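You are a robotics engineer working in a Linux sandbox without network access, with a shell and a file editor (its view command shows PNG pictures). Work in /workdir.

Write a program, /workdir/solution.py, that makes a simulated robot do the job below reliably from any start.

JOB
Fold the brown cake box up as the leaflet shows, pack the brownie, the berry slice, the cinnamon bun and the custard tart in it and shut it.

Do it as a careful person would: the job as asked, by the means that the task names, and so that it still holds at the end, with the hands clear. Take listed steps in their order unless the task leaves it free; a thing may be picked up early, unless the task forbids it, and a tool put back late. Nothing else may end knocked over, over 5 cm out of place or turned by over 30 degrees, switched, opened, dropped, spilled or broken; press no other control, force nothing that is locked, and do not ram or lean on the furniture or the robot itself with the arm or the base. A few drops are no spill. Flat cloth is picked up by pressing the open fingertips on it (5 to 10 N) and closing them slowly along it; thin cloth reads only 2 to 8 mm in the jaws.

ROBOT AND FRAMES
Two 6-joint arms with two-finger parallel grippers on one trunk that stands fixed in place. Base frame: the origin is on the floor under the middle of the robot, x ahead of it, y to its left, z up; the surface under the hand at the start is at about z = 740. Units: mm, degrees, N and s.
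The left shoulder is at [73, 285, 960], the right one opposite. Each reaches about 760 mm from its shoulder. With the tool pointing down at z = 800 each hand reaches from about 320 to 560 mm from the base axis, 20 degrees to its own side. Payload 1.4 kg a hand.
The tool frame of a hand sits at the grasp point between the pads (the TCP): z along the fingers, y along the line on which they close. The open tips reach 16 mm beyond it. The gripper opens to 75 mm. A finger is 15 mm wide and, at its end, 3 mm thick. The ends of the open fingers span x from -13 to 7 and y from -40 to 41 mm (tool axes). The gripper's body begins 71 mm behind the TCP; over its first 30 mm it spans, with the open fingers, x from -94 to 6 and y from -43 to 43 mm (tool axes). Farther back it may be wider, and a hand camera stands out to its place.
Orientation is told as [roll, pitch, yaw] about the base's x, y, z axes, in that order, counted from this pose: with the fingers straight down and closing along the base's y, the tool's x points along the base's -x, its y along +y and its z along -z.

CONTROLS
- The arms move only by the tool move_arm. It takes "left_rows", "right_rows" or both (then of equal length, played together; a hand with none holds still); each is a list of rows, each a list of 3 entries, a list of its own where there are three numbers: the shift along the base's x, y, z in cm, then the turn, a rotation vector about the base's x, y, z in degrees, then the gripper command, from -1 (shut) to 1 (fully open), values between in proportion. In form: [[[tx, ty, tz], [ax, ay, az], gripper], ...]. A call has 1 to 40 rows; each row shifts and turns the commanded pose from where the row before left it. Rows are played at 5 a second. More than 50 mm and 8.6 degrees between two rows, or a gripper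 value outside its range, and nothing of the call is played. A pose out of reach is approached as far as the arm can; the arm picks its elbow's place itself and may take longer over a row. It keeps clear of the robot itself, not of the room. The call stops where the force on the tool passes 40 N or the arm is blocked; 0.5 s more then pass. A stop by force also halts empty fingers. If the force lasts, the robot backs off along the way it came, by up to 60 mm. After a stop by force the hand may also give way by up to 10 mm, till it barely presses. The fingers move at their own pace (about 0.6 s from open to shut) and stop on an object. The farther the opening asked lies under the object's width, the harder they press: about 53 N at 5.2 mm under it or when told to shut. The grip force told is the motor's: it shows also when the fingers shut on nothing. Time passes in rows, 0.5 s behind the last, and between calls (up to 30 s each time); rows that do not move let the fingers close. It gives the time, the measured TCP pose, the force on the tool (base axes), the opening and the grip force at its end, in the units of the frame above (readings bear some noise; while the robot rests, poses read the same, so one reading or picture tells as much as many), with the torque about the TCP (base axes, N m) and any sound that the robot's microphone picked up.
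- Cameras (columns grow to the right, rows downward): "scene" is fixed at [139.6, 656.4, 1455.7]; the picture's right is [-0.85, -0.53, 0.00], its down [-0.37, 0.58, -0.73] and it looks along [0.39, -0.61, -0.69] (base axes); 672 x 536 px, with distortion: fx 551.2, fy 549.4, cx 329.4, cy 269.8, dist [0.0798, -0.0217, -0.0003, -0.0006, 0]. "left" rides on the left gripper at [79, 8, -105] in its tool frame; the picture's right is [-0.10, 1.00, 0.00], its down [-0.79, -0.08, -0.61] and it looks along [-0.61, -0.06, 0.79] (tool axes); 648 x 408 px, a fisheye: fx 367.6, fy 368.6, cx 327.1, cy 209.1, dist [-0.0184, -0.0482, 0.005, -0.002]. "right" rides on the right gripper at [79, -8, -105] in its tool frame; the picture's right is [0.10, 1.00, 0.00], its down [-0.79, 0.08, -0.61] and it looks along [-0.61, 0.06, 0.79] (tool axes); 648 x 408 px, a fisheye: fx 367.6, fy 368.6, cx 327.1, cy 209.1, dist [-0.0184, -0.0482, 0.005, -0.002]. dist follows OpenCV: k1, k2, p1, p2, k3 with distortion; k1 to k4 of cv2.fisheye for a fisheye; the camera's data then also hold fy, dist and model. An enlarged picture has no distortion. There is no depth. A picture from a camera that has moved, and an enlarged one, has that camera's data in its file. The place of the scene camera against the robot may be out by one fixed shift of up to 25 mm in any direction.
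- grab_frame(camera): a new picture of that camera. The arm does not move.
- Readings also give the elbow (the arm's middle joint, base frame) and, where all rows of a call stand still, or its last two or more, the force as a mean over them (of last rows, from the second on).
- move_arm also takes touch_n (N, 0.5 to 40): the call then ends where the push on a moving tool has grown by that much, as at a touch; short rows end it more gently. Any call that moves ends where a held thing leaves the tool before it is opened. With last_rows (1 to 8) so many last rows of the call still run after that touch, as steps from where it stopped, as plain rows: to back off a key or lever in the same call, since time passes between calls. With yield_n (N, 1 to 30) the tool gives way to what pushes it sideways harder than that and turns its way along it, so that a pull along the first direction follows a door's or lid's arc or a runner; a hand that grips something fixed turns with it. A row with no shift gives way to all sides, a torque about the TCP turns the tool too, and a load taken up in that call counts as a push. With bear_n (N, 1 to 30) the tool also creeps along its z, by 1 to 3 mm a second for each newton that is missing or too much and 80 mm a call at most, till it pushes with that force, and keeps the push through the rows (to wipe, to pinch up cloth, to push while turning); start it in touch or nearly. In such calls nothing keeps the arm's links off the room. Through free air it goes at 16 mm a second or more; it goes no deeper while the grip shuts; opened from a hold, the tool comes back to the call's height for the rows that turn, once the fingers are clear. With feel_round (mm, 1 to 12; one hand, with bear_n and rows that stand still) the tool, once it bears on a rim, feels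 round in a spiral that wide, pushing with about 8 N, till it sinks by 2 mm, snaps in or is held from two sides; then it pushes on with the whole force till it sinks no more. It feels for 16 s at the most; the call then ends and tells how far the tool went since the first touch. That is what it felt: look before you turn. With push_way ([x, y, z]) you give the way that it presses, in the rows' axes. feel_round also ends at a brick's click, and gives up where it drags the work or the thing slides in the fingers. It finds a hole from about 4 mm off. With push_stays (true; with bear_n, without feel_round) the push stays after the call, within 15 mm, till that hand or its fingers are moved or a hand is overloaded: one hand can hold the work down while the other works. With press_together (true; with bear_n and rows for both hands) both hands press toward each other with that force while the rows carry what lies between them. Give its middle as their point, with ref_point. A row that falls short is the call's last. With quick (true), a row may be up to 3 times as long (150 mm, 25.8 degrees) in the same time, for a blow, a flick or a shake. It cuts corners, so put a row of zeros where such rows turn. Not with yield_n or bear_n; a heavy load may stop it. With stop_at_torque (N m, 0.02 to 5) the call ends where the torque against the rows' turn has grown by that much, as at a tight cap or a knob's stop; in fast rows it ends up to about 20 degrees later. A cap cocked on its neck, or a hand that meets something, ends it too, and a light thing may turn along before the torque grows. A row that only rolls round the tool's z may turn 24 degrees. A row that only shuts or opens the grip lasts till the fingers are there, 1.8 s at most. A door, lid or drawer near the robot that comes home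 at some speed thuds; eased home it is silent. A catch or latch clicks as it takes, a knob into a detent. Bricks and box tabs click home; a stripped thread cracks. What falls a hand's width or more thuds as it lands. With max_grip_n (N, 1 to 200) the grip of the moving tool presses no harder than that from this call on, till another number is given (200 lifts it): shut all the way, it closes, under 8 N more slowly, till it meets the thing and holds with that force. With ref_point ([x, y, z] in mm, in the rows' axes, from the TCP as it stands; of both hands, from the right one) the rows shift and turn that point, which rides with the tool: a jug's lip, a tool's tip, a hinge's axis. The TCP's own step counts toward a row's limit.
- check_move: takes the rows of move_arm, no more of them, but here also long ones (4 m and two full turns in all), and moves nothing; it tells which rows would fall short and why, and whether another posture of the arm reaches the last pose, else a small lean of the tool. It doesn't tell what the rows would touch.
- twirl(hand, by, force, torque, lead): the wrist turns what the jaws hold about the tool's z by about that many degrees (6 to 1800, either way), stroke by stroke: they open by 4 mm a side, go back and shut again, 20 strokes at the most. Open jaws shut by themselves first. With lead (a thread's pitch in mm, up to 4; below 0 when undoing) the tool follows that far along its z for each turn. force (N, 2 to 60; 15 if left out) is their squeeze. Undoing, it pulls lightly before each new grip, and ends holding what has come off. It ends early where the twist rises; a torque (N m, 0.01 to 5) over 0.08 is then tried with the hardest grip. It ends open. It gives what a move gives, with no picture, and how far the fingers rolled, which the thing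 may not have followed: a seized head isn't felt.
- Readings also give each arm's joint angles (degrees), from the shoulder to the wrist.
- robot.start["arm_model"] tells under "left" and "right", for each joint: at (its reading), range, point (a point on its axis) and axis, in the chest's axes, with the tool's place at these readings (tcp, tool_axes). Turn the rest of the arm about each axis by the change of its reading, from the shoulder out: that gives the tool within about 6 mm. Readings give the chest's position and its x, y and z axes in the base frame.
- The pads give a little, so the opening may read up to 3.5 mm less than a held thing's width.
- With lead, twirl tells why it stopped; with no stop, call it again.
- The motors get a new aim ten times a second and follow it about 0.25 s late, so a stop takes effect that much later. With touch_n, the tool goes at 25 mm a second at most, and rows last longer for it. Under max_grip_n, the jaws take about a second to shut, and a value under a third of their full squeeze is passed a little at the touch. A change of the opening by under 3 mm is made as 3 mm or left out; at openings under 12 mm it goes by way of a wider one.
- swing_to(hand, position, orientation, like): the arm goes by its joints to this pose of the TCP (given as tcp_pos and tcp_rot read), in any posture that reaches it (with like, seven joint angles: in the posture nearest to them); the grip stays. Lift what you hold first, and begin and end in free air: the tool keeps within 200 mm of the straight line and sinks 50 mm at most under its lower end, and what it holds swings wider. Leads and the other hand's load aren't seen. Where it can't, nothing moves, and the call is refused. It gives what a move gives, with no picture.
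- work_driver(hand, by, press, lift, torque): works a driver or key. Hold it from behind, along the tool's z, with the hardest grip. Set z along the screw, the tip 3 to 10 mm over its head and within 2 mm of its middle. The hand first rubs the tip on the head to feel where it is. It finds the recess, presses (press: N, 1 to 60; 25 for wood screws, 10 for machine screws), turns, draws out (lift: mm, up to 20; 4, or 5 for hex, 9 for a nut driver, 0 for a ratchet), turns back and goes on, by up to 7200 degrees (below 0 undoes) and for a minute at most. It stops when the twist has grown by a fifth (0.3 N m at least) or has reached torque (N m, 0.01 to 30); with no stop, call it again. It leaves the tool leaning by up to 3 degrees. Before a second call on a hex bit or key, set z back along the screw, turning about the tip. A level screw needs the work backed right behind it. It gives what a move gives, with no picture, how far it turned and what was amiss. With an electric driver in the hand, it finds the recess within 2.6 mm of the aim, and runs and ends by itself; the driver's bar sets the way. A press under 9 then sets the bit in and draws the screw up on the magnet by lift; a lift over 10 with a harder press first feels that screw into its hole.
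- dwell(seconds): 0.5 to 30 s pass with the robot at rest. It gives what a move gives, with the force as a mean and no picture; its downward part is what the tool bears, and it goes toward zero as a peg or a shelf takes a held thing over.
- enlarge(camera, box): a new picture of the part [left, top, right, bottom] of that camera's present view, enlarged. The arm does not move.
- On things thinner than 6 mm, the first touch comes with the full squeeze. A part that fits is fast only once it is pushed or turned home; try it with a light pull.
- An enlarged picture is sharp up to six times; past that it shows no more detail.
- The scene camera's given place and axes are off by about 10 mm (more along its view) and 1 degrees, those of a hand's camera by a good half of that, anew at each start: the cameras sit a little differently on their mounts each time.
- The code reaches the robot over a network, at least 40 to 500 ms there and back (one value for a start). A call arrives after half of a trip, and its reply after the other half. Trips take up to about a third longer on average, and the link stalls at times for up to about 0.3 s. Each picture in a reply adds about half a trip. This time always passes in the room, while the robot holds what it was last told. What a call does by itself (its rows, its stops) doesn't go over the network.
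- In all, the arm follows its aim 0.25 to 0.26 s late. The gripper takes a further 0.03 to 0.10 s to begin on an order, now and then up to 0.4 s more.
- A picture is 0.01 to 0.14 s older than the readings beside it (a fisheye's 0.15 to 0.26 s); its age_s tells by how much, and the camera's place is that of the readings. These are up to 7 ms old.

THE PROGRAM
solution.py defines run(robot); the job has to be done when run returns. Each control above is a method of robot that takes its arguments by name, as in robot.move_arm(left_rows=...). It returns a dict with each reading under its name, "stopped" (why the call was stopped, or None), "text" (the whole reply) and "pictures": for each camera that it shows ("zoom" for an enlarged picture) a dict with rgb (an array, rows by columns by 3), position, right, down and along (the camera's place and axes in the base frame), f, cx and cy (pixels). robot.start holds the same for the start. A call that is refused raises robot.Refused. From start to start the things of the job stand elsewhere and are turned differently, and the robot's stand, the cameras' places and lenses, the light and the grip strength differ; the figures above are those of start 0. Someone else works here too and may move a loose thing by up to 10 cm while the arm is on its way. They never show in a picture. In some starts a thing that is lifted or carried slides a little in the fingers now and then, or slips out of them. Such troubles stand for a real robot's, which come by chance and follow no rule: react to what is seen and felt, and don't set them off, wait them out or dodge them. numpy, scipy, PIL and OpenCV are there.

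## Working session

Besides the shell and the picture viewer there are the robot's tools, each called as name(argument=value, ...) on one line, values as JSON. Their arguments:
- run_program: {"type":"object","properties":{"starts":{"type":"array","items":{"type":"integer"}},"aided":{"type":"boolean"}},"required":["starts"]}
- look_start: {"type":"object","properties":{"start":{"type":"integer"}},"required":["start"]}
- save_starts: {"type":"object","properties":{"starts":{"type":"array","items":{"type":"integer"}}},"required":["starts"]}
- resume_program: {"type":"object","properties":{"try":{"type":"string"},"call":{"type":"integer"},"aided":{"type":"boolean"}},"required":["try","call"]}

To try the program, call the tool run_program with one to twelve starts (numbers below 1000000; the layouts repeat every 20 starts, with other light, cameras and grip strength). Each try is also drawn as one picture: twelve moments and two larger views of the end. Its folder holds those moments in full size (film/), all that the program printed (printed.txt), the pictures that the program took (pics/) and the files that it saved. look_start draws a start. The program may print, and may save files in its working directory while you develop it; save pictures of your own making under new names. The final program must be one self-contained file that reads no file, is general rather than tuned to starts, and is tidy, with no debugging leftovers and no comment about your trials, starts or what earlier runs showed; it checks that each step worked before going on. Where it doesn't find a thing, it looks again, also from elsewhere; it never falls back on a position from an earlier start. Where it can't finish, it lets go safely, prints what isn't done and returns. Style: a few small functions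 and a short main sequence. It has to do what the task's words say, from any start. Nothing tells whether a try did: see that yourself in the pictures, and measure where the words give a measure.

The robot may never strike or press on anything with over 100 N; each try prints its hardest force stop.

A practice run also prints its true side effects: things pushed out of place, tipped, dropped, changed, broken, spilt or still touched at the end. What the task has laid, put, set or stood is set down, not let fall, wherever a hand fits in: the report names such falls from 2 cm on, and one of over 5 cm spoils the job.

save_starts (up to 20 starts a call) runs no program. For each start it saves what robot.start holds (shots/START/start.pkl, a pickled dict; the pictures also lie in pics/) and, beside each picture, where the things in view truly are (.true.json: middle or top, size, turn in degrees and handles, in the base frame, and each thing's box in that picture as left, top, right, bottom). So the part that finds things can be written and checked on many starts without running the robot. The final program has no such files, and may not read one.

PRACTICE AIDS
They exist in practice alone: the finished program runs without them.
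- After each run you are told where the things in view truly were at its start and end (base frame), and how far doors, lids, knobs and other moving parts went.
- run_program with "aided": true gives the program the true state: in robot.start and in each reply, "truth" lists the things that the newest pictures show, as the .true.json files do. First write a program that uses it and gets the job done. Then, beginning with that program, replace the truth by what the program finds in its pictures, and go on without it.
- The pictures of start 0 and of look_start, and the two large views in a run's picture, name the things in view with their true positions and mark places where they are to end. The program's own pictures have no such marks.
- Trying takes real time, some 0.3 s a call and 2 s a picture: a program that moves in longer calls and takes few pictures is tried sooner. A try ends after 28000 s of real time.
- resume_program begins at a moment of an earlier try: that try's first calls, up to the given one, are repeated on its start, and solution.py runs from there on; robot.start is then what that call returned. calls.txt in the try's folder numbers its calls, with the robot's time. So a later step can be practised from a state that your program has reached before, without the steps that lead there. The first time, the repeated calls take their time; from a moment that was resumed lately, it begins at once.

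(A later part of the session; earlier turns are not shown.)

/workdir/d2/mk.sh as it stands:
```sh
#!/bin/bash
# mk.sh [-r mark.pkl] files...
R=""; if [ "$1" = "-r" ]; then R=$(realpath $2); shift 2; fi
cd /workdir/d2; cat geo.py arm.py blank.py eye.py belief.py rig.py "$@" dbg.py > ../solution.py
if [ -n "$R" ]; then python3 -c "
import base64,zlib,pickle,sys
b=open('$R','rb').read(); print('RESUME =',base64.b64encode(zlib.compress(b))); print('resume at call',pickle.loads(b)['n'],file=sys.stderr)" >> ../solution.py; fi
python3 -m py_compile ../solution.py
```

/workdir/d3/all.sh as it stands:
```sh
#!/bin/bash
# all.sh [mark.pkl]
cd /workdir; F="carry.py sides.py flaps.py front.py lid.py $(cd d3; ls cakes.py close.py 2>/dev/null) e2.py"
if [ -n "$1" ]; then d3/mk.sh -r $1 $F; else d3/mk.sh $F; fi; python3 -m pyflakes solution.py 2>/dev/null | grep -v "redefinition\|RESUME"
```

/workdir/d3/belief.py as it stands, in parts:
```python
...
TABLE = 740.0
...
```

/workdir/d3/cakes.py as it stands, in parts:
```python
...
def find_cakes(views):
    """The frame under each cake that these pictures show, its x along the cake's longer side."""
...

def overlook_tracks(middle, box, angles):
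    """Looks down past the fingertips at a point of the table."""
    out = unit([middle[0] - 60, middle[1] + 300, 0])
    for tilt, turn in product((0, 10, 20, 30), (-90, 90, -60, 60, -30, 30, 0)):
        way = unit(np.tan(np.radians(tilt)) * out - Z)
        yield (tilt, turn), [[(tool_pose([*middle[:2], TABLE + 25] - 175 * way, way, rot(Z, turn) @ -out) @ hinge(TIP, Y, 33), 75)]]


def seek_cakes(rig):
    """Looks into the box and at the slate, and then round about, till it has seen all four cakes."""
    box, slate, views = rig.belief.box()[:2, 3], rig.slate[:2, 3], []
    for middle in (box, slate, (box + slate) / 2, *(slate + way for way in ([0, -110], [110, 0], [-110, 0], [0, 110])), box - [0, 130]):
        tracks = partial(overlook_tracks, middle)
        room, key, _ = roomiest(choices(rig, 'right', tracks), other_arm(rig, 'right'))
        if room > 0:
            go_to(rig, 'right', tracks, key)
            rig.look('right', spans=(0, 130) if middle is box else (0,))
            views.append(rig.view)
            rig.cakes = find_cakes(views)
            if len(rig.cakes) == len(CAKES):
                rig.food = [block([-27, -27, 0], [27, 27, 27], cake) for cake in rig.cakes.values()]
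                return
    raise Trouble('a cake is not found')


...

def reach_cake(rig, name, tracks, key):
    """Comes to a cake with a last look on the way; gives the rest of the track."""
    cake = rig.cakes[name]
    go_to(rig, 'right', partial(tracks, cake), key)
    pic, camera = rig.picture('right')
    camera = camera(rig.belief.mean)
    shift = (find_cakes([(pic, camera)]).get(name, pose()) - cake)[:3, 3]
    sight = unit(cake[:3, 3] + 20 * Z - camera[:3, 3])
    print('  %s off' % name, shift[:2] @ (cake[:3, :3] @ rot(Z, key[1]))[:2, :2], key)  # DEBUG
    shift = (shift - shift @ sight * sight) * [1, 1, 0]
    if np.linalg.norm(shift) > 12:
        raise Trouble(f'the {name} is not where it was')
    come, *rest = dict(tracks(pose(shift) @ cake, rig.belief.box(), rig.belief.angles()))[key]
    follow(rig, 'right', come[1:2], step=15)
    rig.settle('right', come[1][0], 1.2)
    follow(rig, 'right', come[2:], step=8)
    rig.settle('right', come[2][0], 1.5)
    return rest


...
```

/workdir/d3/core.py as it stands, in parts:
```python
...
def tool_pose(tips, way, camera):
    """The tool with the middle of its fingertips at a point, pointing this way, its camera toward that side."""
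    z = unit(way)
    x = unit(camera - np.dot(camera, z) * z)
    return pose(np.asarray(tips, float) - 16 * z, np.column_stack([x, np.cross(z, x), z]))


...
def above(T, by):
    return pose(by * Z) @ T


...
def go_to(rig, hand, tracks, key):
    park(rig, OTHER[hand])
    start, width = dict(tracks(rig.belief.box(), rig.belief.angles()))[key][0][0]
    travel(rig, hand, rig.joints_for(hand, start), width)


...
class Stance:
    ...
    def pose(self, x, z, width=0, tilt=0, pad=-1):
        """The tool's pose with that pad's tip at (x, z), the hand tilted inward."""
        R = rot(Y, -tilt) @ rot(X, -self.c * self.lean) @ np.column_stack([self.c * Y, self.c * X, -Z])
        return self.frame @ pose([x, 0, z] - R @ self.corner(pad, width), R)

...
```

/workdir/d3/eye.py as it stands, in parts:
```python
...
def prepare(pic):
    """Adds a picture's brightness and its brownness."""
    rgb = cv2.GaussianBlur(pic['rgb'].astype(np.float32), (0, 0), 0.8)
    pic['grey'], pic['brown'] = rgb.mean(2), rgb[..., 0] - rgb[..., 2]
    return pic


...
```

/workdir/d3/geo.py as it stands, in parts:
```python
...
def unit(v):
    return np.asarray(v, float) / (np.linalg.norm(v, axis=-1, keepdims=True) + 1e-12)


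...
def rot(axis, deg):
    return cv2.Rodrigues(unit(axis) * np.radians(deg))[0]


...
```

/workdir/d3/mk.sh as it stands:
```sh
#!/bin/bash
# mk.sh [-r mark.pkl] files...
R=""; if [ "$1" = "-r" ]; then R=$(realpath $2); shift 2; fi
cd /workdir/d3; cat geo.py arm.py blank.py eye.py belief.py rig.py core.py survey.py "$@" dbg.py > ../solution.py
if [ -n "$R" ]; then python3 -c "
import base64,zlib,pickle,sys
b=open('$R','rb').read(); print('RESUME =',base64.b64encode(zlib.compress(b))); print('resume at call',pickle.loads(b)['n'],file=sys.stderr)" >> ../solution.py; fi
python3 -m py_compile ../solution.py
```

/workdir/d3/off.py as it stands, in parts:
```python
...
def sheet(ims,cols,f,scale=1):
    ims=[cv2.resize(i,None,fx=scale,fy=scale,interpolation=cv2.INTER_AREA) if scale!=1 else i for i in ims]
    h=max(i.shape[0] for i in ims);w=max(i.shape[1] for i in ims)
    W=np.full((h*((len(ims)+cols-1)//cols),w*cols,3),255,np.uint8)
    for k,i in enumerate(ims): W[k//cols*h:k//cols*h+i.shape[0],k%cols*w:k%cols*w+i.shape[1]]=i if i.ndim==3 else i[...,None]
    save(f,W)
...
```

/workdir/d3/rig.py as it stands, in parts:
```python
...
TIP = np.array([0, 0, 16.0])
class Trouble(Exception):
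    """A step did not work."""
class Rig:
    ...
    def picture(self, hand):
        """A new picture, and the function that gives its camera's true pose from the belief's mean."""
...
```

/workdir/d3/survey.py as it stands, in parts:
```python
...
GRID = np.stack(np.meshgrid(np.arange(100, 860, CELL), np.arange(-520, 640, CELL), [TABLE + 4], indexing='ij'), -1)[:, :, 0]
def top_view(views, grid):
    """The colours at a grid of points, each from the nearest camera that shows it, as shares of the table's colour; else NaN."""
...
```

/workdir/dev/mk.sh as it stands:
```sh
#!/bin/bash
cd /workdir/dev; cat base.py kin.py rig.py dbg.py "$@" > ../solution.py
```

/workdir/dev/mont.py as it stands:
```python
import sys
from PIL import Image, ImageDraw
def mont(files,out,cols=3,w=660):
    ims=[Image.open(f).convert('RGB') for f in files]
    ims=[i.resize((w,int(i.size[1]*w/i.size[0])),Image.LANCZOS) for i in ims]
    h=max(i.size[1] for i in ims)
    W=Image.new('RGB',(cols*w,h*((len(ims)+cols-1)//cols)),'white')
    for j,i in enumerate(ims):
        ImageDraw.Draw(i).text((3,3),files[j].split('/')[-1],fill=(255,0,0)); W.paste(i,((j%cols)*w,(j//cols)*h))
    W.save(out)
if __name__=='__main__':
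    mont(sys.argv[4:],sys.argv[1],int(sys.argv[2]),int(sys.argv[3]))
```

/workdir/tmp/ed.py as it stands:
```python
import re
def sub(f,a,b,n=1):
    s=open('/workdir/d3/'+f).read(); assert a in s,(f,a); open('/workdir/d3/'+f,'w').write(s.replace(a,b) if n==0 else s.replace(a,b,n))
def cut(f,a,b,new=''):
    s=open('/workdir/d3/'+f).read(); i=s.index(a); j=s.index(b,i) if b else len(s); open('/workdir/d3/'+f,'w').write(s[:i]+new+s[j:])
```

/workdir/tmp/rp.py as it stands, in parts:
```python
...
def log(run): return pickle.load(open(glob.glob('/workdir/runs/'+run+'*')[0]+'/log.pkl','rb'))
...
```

resume_program(try="runs/076_start25", call=502, aided=true)

```text
start 25: the program ran to its end; ended at 1528 s after 108 calls; force stops 0; side effects: none; picture: runs/077_start25/film.png
truly, at the start (base frame, mm): brown cake box middle [423.0, 241.0, 741.0], turned 2.0 degrees; brownie middle [516.0, -66.0, 759.0], turned -34.0 degrees; brown cake box inside top [423.0, 242.0, 743.0], turned 2.0 degrees; berry slice middle [587.0, -119.0, 759.0], turned -40.0 degrees; cinnamon bun middle [459.0, -141.0, 761.0], turned -17.0 degrees; custard tart middle [531.0, -193.0, 759.0], turned -37.0 degrees; brown cake box left front ear middle [315.0, 120.0, 741.0], turned to -0.0 degrees (shut 90.0, open 0.0); brown cake box left side middle [311.0, 237.0, 741.0], turned to 0.0 degrees (shut 90.0, open 0.0); brown cake box front wall middle [426.0, 123.0, 741.0], turned to -0.0 degrees (shut 90.0, open 0.0); brown cake box wall top middle [427.0, 94.0, 741.0], turned to -0.0 degrees (shut 90.0, open 0.0); brown cake box inner wall middle [428.0, 66.0, 741.0], turned to 0.0 degrees (shut 90.0, open 0.0); brown cake box left back ear middle [308.0, 354.0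, 741.0], turned to 0.0 degrees (shut 90.0, open 0.0); brown cake box right front ear middle [538.0, 126.0, 741.0], turned to -0.0 degrees (shut 90.0, open 0.0); brown cake box right side middle [535.0, 244.0, 741.0], turned to 0.0 degrees (shut 90.0, open 0.0); brown cake box back wall middle [420.0, 358.0, 741.0], turned to -0.0 degrees (shut 90.0, open 0.0); brown cake box right back ear middle [532.0, 360.0, 741.0], turned to 0.0 degrees (shut 90.0, open 0.0)
truly, at the end (base frame, mm): brown cake box middle [418.0, 92.0, 741.0], turned -25.0 degrees; brownie middle [516.0, -66.0, 759.0], turned -34.0 degrees; brown cake box inside top [419.0, 93.0, 743.0], turned -25.0 degrees; berry slice middle [587.0, -119.0, 759.0], turned -40.0 degrees; cinnamon bun middle [403.0, 140.0, 756.0], turned 115.0 degrees; custard tart middle [531.0, -193.0, 759.0], turned -37.0 degrees; brown cake box wall top middle [381.0, 11.0, 793.0], turned to 85.4 degrees (shut 90.0, open 0.0); brown cake box right side middle [497.0, 55.0, 767.0], turned to 89.1 degrees (shut 90.0, open 0.0); brown cake box inner wall middle [382.0, 15.0, 768.0], turned to 93.8 degrees (shut 90.0, open 0.0); brown cake box front wall middle [379.0, 8.0, 767.0], turned to 89.5 degrees (shut 90.0, open 0.0); serving slate middle [524.0, -130.0, 744.0], turned -37.0 degrees; brown cake box right back ear middle [509.0, 149.0, 767.0], turned to 85.8 degrees (shut 90.0, open 0.0); brown cake box left side middle [340.0, 128.0, 767.0], turned to 91.1 degrees (shut 90.0, open 0.0); brown cake box right lid wing middle [560.0, 208.0, 844.0], turned to 97.5 degrees (shut 90.0, open 0.0); brown cake box left back ear middle [403.0, 195.0, 766.0], turned to 92.2 degrees (shut 90.0, open 0.0); brown cake box back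 wall middle [467.0, 197.0, 748.0], turned to 15.8 degrees (shut 90.0, open 0.0)
truly, parts that move: brown cake box left front ear turns from 90 (shut) to 0 (open) degrees: -0 at the start, -0 to -0 on the way, -0 at the end; brown cake box left side turns from 90 (shut) to 0 (open) degrees: 0 at the start, 0 to 91.4 on the way, 91.1 at the end; brown cake box front wall turns from 90 (shut) to 0 (open) degrees: -0 at the start, -0 to 90.5 on the way, 89.5 at the end; brown cake box wall top turns from 90 (shut) to 0 (open) degrees: -0 at the start, -0 to 86.2 on the way, 85.4 at the end; brown cake box inner wall turns from 90 (shut) to 0 (open) degrees: 0 at the start, 0 to 99.1 on the way, 93.8 at the end; brown cake box left back ear turns from 90 (shut) to 0 (open) degrees: 0 at the start, 0 to 92.4 on the way, 92.2 at the end; brown cake box right front ear turns from 90 (shut) to 0 (open) degrees: -0 at the start, -0 to -0 on the way, -0 at the end; brown cake box right side turns from 90 (shut) to 0 (open) degrees: 0 at the start, 0 to 89.1 on the way, 89.1 at the end
== mark f call 502 1310s T[403 177 741 -1.0 inner=94 front=90 rim=86 side-=91 side+=89 wing-=97 tuck=60 lid=48 ear-+=92 ear++=86 back=29 ear+-=90 ear--=90 wing+=98]
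  place room 11 [410.  80. -25.]
  room 18 (25, 150)
  cinnamon bun off [ 1.6 -1.1] (25, 150)
  grip [ 135. -198.   16.] w47.5/2 F [ 2.  1. -1.] T[418 92 741 -25.0 back=16]
  put [-35.  40.  13.] w47.5/2 F [1. 4. 0.] T[418 92 741 -25.0 ]
  room 15 (30, 270)
  brownie off [-463.7 -231. ] (30, 270)
Another try to pack a cake: the brownie is not where it was.
  brownie off [-458.9 -241.5] (30, 270)
Another try to pack a cake: the brownie is not where it was.
  brownie off [-464.6 -232.1] (30, 270)
Another try to pack a cake: the brownie is not where it was.
  room 15 (30, 180)
  brownie off [-464.6 -231.7] (30, 180)
Another try to pack a cake: the brownie is not where it was.
  brownie off [-464.2 -231.3] (30, 180)
Another try to pack a cake: the brownie is not where it was.
  room 15 (30, 270)
  brownie off [-464.  -231.3] (30, 270)
Another try to pack a cake: the brownie is not where it was.
  brownie off [-464.  -231.6] (30, 270)
Another try to pack a cake: the brownie is not where it was.
  brownie off [-463.9 -231.5] (30, 270)
Another try to pack a cake: the brownie is not where it was.
  brownie off [-463.9 -231.1] (30, 270)
Another try to pack a cake: the brownie is not where it was.
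  brownie off [-463.9 -231.9] (30, 270)
Another try to pack a cake: the brownie is not where it was.
  brownie off [-455.9 -246.3] (30, 270)
Another try to pack a cake: the brownie is not where it was.
CRASH Trouble('could not pack the cakes') [('pack_cakes', 1665)] T[418 92 741 -25.0 ]
```

```bash
cd /workdir && python3 dev/mont.py tmp/m.jpg 3 600 $(ls runs/077_start25/c*.jpg | sed -n '1,6p;15p')
```

```text
(no output)
```

View /workdir/tmp/m.jpg

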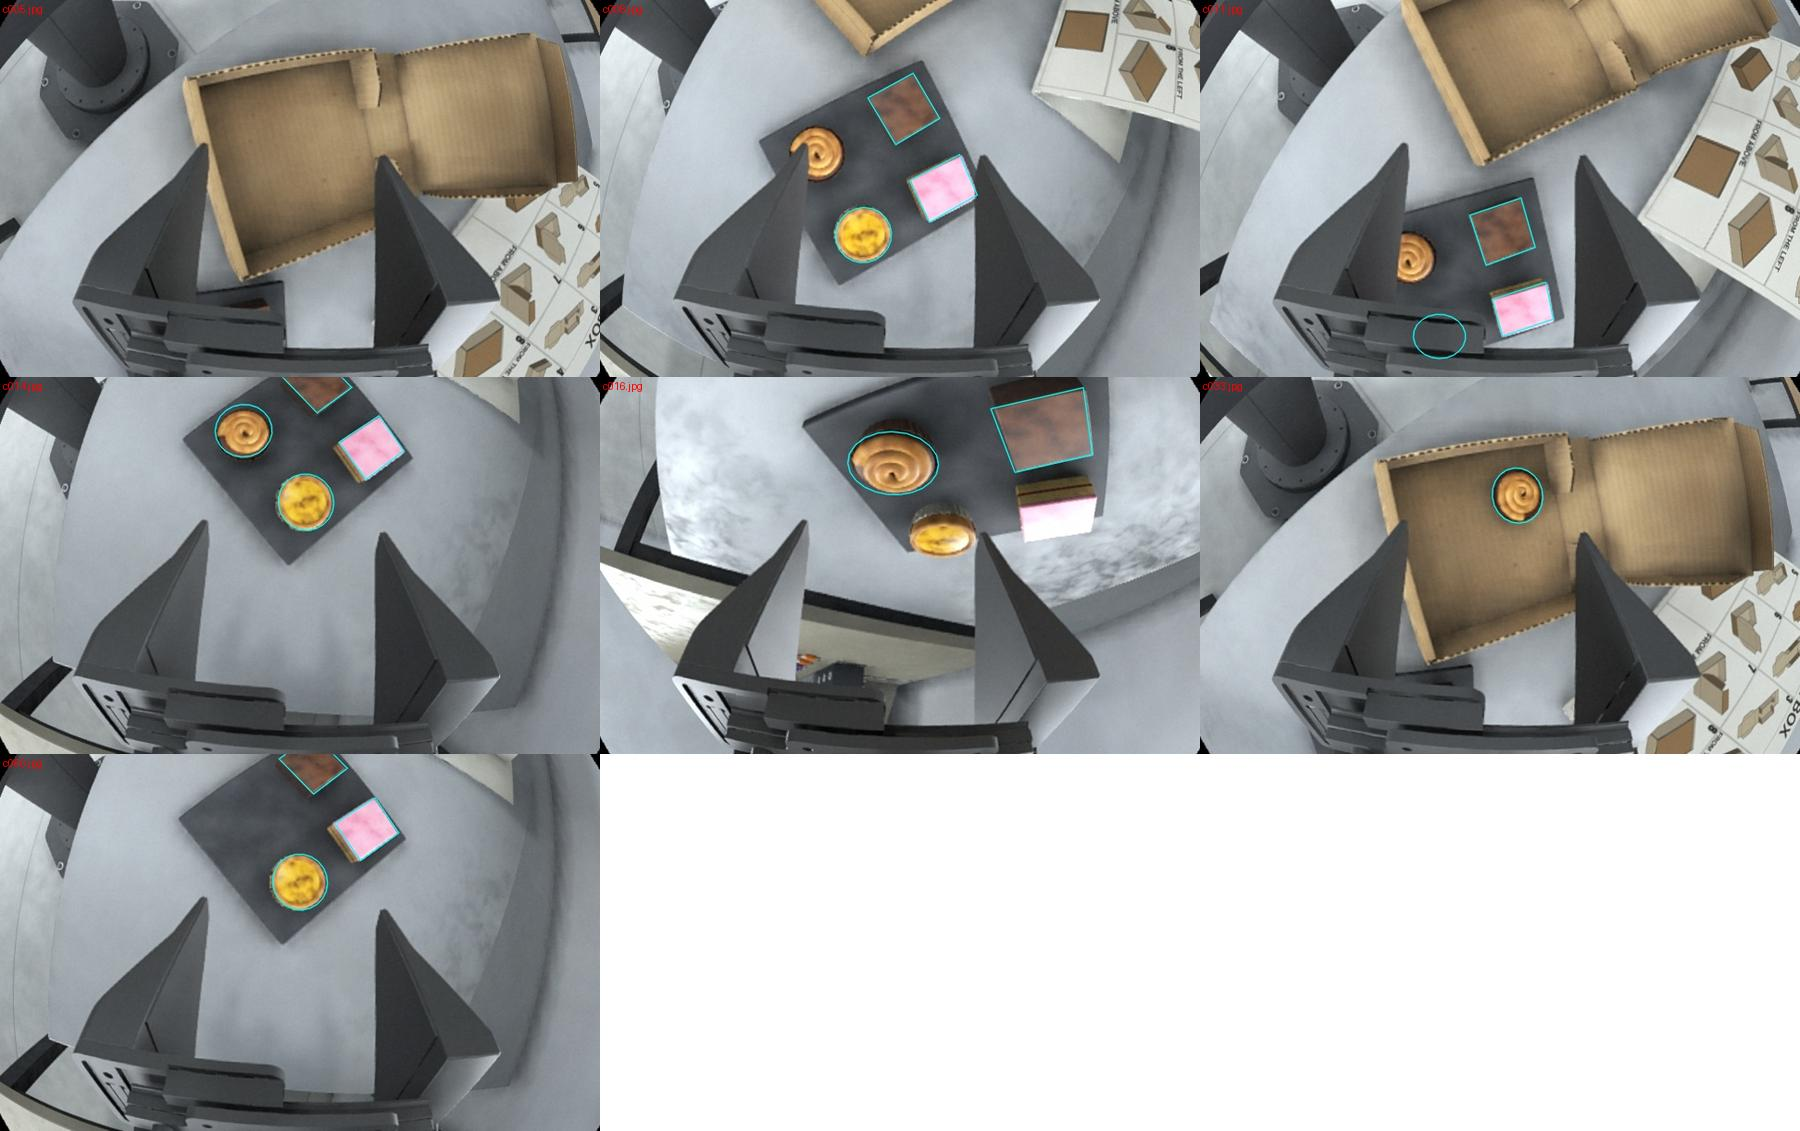

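```bash
cd /workdir && ls runs/077_start25/c*.jpg | head -14 | tr '\n' ' '; python3 dev/mont.py tmp/m.jpg 3 600 $(ls runs/077_start25/c*.jpg | sed -n '9,10p;25p')
```

```text
runs/077_start25/c005.jpg runs/077_start25/c008.jpg runs/077_start25/c011.jpg runs/077_start25/c014.jpg runs/077_start25/c016.jpg runs/077_start25/c033.jpg runs/077_start25/c036.jpg runs/077_start25/c038.jpg runs/077_start25/c042.jpg runs/077_start25/c045.jpg runs/077_start25/c047.jpg runs/077_start25/c051.jpg runs/077_start25/c054.jpg runs/077_start25/c057.jpg 
```

View /workdir/tmp/m.jpg

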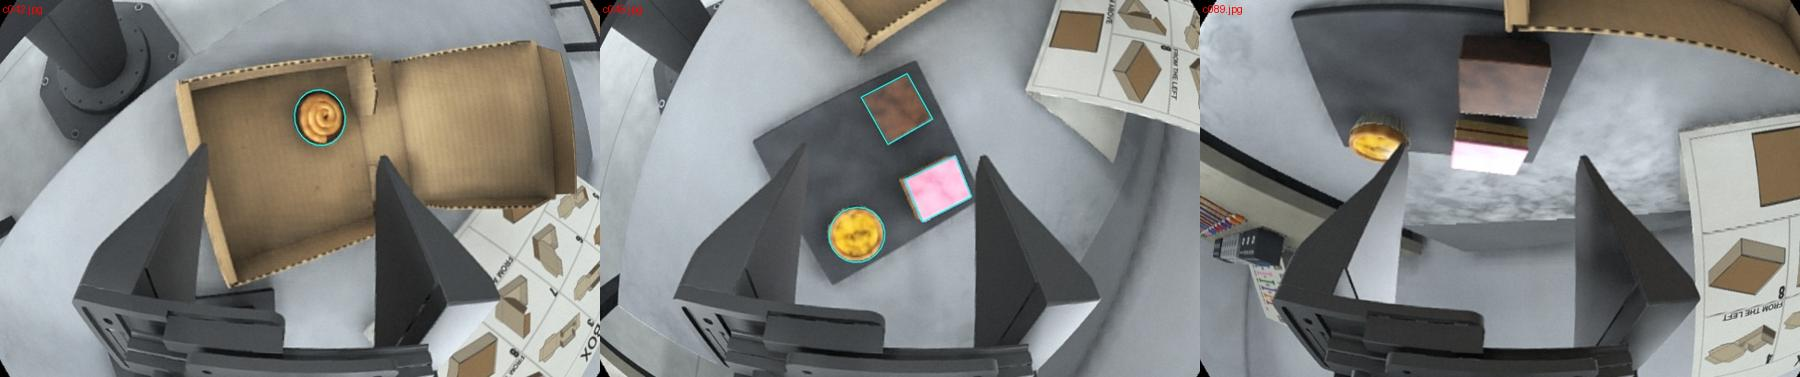

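```bash
cd /workdir && python3 - <<'E'
exec(open('tmp/ed.py').read())
cut('cakes.py',"def overlook_tracks","def seek_cakes",'''def overlook_tracks(middle, box, angles):
    """Looks down past the fingertips at a point of the table."""
    out = unit([middle[0] - 60, middle[1] + 300, 0])
    for tilt, far, turn in product((0, 12, 24), (350, 300), (-90, 90, -60, 60, -30, 30, 0)):
        way = unit(np.tan(np.radians(tilt)) * out - Z)
        eye = tool_pose([*middle, TABLE + 25] - far * way, way, rot(Z, turn) @ -out)
        yield (tilt, far, turn), [[(eye @ pose(TIP, rot(Y, 26)) @ pose([-79, 0, 105]), 75)]]


''')
cut('cakes.py',"def reach_cake","    come, *rest",'''def reach_cake(rig, name, tracks, key):
    """Comes to a cake, with a last look on the way or, where glare hides it, from above. Gives the rest of the track."""
    cake = rig.cakes[name]
    go_to(rig, 'right', partial(tracks, cake), key)
    pic, camera = rig.picture('right')
    camera = camera(rig.belief.mean)
    seen, sight = find_cakes([(pic, camera)]), unit(cake[:3, 3] + 20 * Z - camera[:3, 3])
    if name not in seen:
        seen, sight = seek_cakes(rig), Z
        go_to(rig, 'right', partial(tracks, cake), key)
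    shift = (seen[name] - cake)[:3, 3]
    print('  %s off' % name, shift[:2] @ (cake[:3, :3] @ rot(Z, key[1]))[:2, :2], key, 'above' * (sight is Z))  # DEBUG
    shift = (shift - shift @ sight * sight) * [1, 1, 0]
    if np.linalg.norm(shift) > 12:
        raise Trouble(f'the {name} is not where it was')
''')
sub('cakes.py',"for cake in rig.cakes.values()]\n                return\n","for cake in rig.cakes.values()]\n                return rig.cakes\n")
E
d3/all.sh runs/076_start25/mark_f.pkl
```

```text
resume at call 502
```

resume_program(try="runs/076_start25", call=502, aided=true)

```text
start 25: the program ran to its end; ended at 1696 s after 221 calls; force stops 0; side effects: none; picture: runs/078_start25/film.png
truly, at the start (base frame, mm): brown cake box middle [423.0, 241.0, 741.0], turned 2.0 degrees; brownie middle [516.0, -66.0, 759.0], turned -34.0 degrees; brown cake box inside top [423.0, 242.0, 743.0], turned 2.0 degrees; berry slice middle [587.0, -119.0, 759.0], turned -40.0 degrees; cinnamon bun middle [459.0, -141.0, 761.0], turned -17.0 degrees; custard tart middle [531.0, -193.0, 759.0], turned -37.0 degrees; brown cake box left front ear middle [315.0, 120.0, 741.0], turned to -0.0 degrees (shut 90.0, open 0.0); brown cake box left side middle [311.0, 237.0, 741.0], turned to 0.0 degrees (shut 90.0, open 0.0); brown cake box front wall middle [426.0, 123.0, 741.0], turned to -0.0 degrees (shut 90.0, open 0.0); brown cake box wall top middle [427.0, 94.0, 741.0], turned to -0.0 degrees (shut 90.0, open 0.0); brown cake box inner wall middle [428.0, 66.0, 741.0], turned to 0.0 degrees (shut 90.0, open 0.0); brown cake box left back ear middle [308.0, 354.0, 741.0], turned to 0.0 degrees (shut 90.0, open 0.0); brown cake box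 right front ear middle [538.0, 126.0, 741.0], turned to -0.0 degrees (shut 90.0, open 0.0); brown cake box right side middle [535.0, 244.0, 741.0], turned to 0.0 degrees (shut 90.0, open 0.0); brown cake box back wall middle [420.0, 358.0, 741.0], turned to -0.0 degrees (shut 90.0, open 0.0); brown cake box right back ear middle [532.0, 360.0, 741.0], turned to 0.0 degrees (shut 90.0, open 0.0)
truly, at the end (base frame, mm): brown cake box middle [418.0, 93.0, 741.0], turned -25.0 degrees; brownie middle [464.0, 111.0, 754.0], turned 65.0 degrees; brown cake box inside top [418.0, 94.0, 743.0], turned -25.0 degrees; berry slice middle [587.0, -119.0, 759.0], turned -40.0 degrees; cinnamon bun middle [400.0, 143.0, 756.0], turned 115.0 degrees; custard tart middle [371.0, 78.0, 754.0], turned -18.0 degrees; brown cake box wall top middle [380.0, 12.0, 793.0], turned to 85.5 degrees (shut 90.0, open 0.0); brown cake box front wall middle [378.0, 9.0, 767.0], turned to 89.5 degrees (shut 90.0, open 0.0); brown cake box inner wall middle [382.0, 16.0, 768.0], turned to 93.7 degrees (shut 90.0, open 0.0); serving slate middle [524.0, -130.0, 744.0], turned -37.0 degrees; brown cake box right side middle [496.0, 56.0, 767.0], turned to 89.1 degrees (shut 90.0, open 0.0); brown cake box left lid wing middle [416.0, 276.0, 844.0], turned to 97.0 degrees (shut 90.0, open 0.0); brown cake box left side middle [340.0, 129.0, 767.0], turned to 91.1 degrees (shut 90.0, open 0.0); brown cake box lid flap middle [508.0, 284.0, 926.0], turned to 59.8 degrees (shut 90.0, open 0.0); brown cake box right back ear middle [509.0, 149.0, 767.0], turned to 85.8 degrees (shut 90.0, open 0.0); brown cake box right lid wing middle [560.0, 209.0, 844.0], turned to 97.5 degrees (shut 90.0, open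 0.0)
truly, parts that move: brown cake box left front ear turns from 90 (shut) to 0 (open) degrees: -0 at the start, -0 to 89.9 on the way, 89.6 at the end; brown cake box left side turns from 90 (shut) to 0 (open) degrees: 0 at the start, 0 to 91.1 on the way, 91.1 at the end; brown cake box front wall turns from 90 (shut) to 0 (open) degrees: -0 at the start, -0 to 90.5 on the way, 89.5 at the end; brown cake box wall top turns from 90 (shut) to 0 (open) degrees: -0 at the start, -0 to 86.2 on the way, 85.5 at the end; brown cake box inner wall turns from 90 (shut) to 0 (open) degrees: 0 at the start, 0 to 94.5 on the way, 93.7 at the end; brown cake box left back ear turns from 90 (shut) to 0 (open) degrees: 0 at the start, 0 to 92.3 on the way, 92.2 at the end; brown cake box right front ear turns from 90 (shut) to 0 (open) degrees: -0 at the start, -0 to -0 on the way, -0 at the end; brown cake box right side turns from 90 (shut) to 0 (open) degrees: 0 at the start, 0 to 89.1 on the way, 89.1 at the end
ie off [0.4 1.1] (30, 270) above
  grip [ 162. -103.   15.] w45.1/3 F [-1. -2. -1.] T[418 93 741 -25.0 ]
  put [36. 39. 14.] w45.1/4 F [ 0. -1. -0.] T[418 93 741 -25.0 ]
  room 36 (25, 0)
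  custard tart off [ 0.3 -0. ] (25, 0) 
  grip [ 227. -208.   17.] w47.5/2 F [ 0.  1. -0.] T[418 93 741 -25.0 ]
  put [-36. -29.  13.] w47.5/2 F [-1. -2. -1.] T[418 93 741 -25.0 ]
Another try to pack a cake: a cake is not found.
  ! 1490 ['right hand out of reach: row 10 (row 10: joint 4 at its end (1 is at the shoulder); short by 11.0 mm and 0.0 degrees)']
  v105 right 0/9 B[416 96 739.3 -25.2 ] T[418 93 741 -25.0 ]
Another try to pack a cake: a cake is not found.
  ! 1516 ['right hand out of reach: row 10 (row 10: joint 4 at its end (1 is at the shoulder); short by 9.0 mm and 0.0 degrees)']
Another try to pack a cake: a cake is not found.
  ! 1542 ['right hand out of reach: row 10 (row 10: joint 4 at its end (1 is at the shoulder); short by 11.0 mm and 0.0 degrees)']
  v155 right 0/9 B[416 96 739.3 -25.3 ] T[418 93 741 -25.0 ]
Another try to pack a cake: a cake is not found.
  ! 1567 ['right hand out of reach: row 10 (row 10: joint 4 at its end (1 is at the shoulder); short by 11.0 mm and 0.0 degrees)']
  v180 right 0/9 B[416 96 739.3 -25.3 ] T[418 93 741 -25.0 ]
Another try to pack a cake: a cake is not found.
  ! 1593 ['right hand out of reach: row 10 (row 10: joint 4 at its end (1 is at the shoulder); short by 8.0 mm and 0.0 degrees)']
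  v205 right 0/10 B[416 96 739.3 -25.3 ] T[418 93 741 -25.0 ]
Another try to pack a cake: a cake is not found.
  ! 1619 ['right hand out of reach: row 10 (row 10: joint 4 at its end (1 is at the shoulder); short by 11.0 mm and 0.0 degrees)']
  v230 right 0/10 B[416 96 739.3 -25.4 ] T[418 93 741 -25.0 ]
Another try to pack a cake: a cake is not found.
  ! 1644 ['right hand out of reach: row 10 (row 10: joint 4 at its end (1 is at the shoulder); short by 9.0 mm and 0.0 degrees)']
  v255 right 0/8 B[416 96 739.3 -25.3 ] T[418 93 741 -25.0 ]
Another try to pack a cake: a cake is not found.
  ! 1670 ['right hand out of reach: row 10 (row 10: joint 4 at its end (1 is at the shoulder); short by 9.0 mm and 0.0 degrees)']
  v280 right 0/10 B[416 96 739.3 -25.4 ] T[418 93 741 -25.0 ]
Another try to pack a cake: a cake is not found.
  ! 1696 ['right hand out of reach: row 10 (row 10: joint 4 at its end (1 is at the shoulder); short by 12.0 mm and 0.0 degrees)']
CRASH Trouble('could not pack the cakes') [('pack_cakes', 1669)] T[418 93 741 -25.0 ]
```

```bash
cd /workdir && cat > tmp/c2.py <<'E'
import os; os.environ['MODS']='geo arm blank eye belief rig core survey carry sides flaps front lid cakes'
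exec(open('/workdir/tmp/rp.py').read().split("if __name__")[0])
LAST={}
def noted_cakes(views,labels,cakes): LAST['labels']=labels
def views_of(e): return [({**prepare(dict(p)),'clear':np.unpackbits(c)[:408*648].reshape(408,648)>0},cam) for p,c,cam in e['views']]
PAL=np.array([[120,60,40],[255,120,200],[255,130,0],[255,255,0],[120,120,120],[200,180,140]],np.uint8)
def show(e):
    v=views_of(e); cakes=find_cakes(v); col=np.nan_to_num(top_view(v,GRID+24*Z))
    a=np.clip(col*150,0,255).astype(np.uint8); b=PAL[LAST['labels']]
    im=np.hstack([x[40:200,70:260][::-1,::-1] for x in (a,b)])
    return cv2.resize(im,None,fx=2.4,fy=2.4,interpolation=cv2.INTER_NEAREST),cakes
if __name__=='__main__':
    L=log(sys.argv[1]); ks=[k for k,e in enumerate(L) if 'cakes' in e]; print([(k,len(L[k]['cakes'])) for k in ks][:30])
    ims=[]
    for k in map(int,sys.argv[2:]):
        im,c=show(L[k]); print(k,list(c)); ims+=[np.hstack([cv2.resize(L[k]['views'][-1][0]['rgb'],(610,384)),im])]
    if ims: sheet(ims,1,'/workdir/tmp/m.jpg')
E
python3 tmp/c2.py 078_start25; head -12 runs/078_start25/printed.txt
```

```text
[(5, 0), (8, 4), (10, 2), (33, 1), (36, 4), (38, 0), (41, 1), (44, 4), (58, 2), (61, 4), (63, 4), (78, 2), (81, 3), (84, 3), (87, 3), (90, 3), (93, 3), (96, 3), (99, 3), (103, 2), (106, 3), (109, 3), (112, 3), (115, 3), (118, 3), (121, 3), (124, 3), (128, 2), (131, 3), (134, 3)]
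== mark f call 502 1310s T[403 177 741 -1.0 inner=94 front=90 rim=86 ear--=90 side-=91 side+=89 wing-=97 tuck=60 lid=48 ear-+=92 ear++=86 back=29 ear+-=90 wing+=98]
  place room 11 [410.  80. -25.]
  v007 right 0/10 B[415 96 739.3 -24.8 front=89 rim=82 inner=98 back=18 lid=47 tuck=56 side-=90 ear--=90 ear-+=92 wing-=95 side+=89 ear+-=90 ear++=86 wing+=98] T[418 93 741 -25.0 back=16]
  room 17 (25, 150)
  cinnamon bun off [ 1.8 -1.1] (25, 150) 
  grip [ 139. -196.   19.] w47.5/2 F [ 1.  0. -1.] T[418 93 741 -25.0 ]
  put [-35.  39.  14.] w47.5/3 F [-0.  1. -0.] T[418 93 741 -25.0 ]
  room 15 (30, 270)
  v043 right 0/10 B[416 96 739.3 -25.3 ] T[418 93 741 -25.0 ]
  brownie off [0.4 1.1] (30, 270) above
  grip [ 162. -103.   15.] w45.1/3 F [-1. -2. -1.] T[418 93 741 -25.0 ]
  put [36. 39. 14.] w45.1/4 F [ 0. -1. -0.] T[418 93 741 -25.0 ]
```

```bash
cd /workdir && python3 tmp/c2.py 078_start25 61 78 99 | tail -3
```

```text
61 ['brownie', 'berry slice', 'cinnamon bun', 'custard tart']
78 ['brownie', 'cinnamon bun']
99 ['brownie', 'berry slice', 'cinnamon bun']
```

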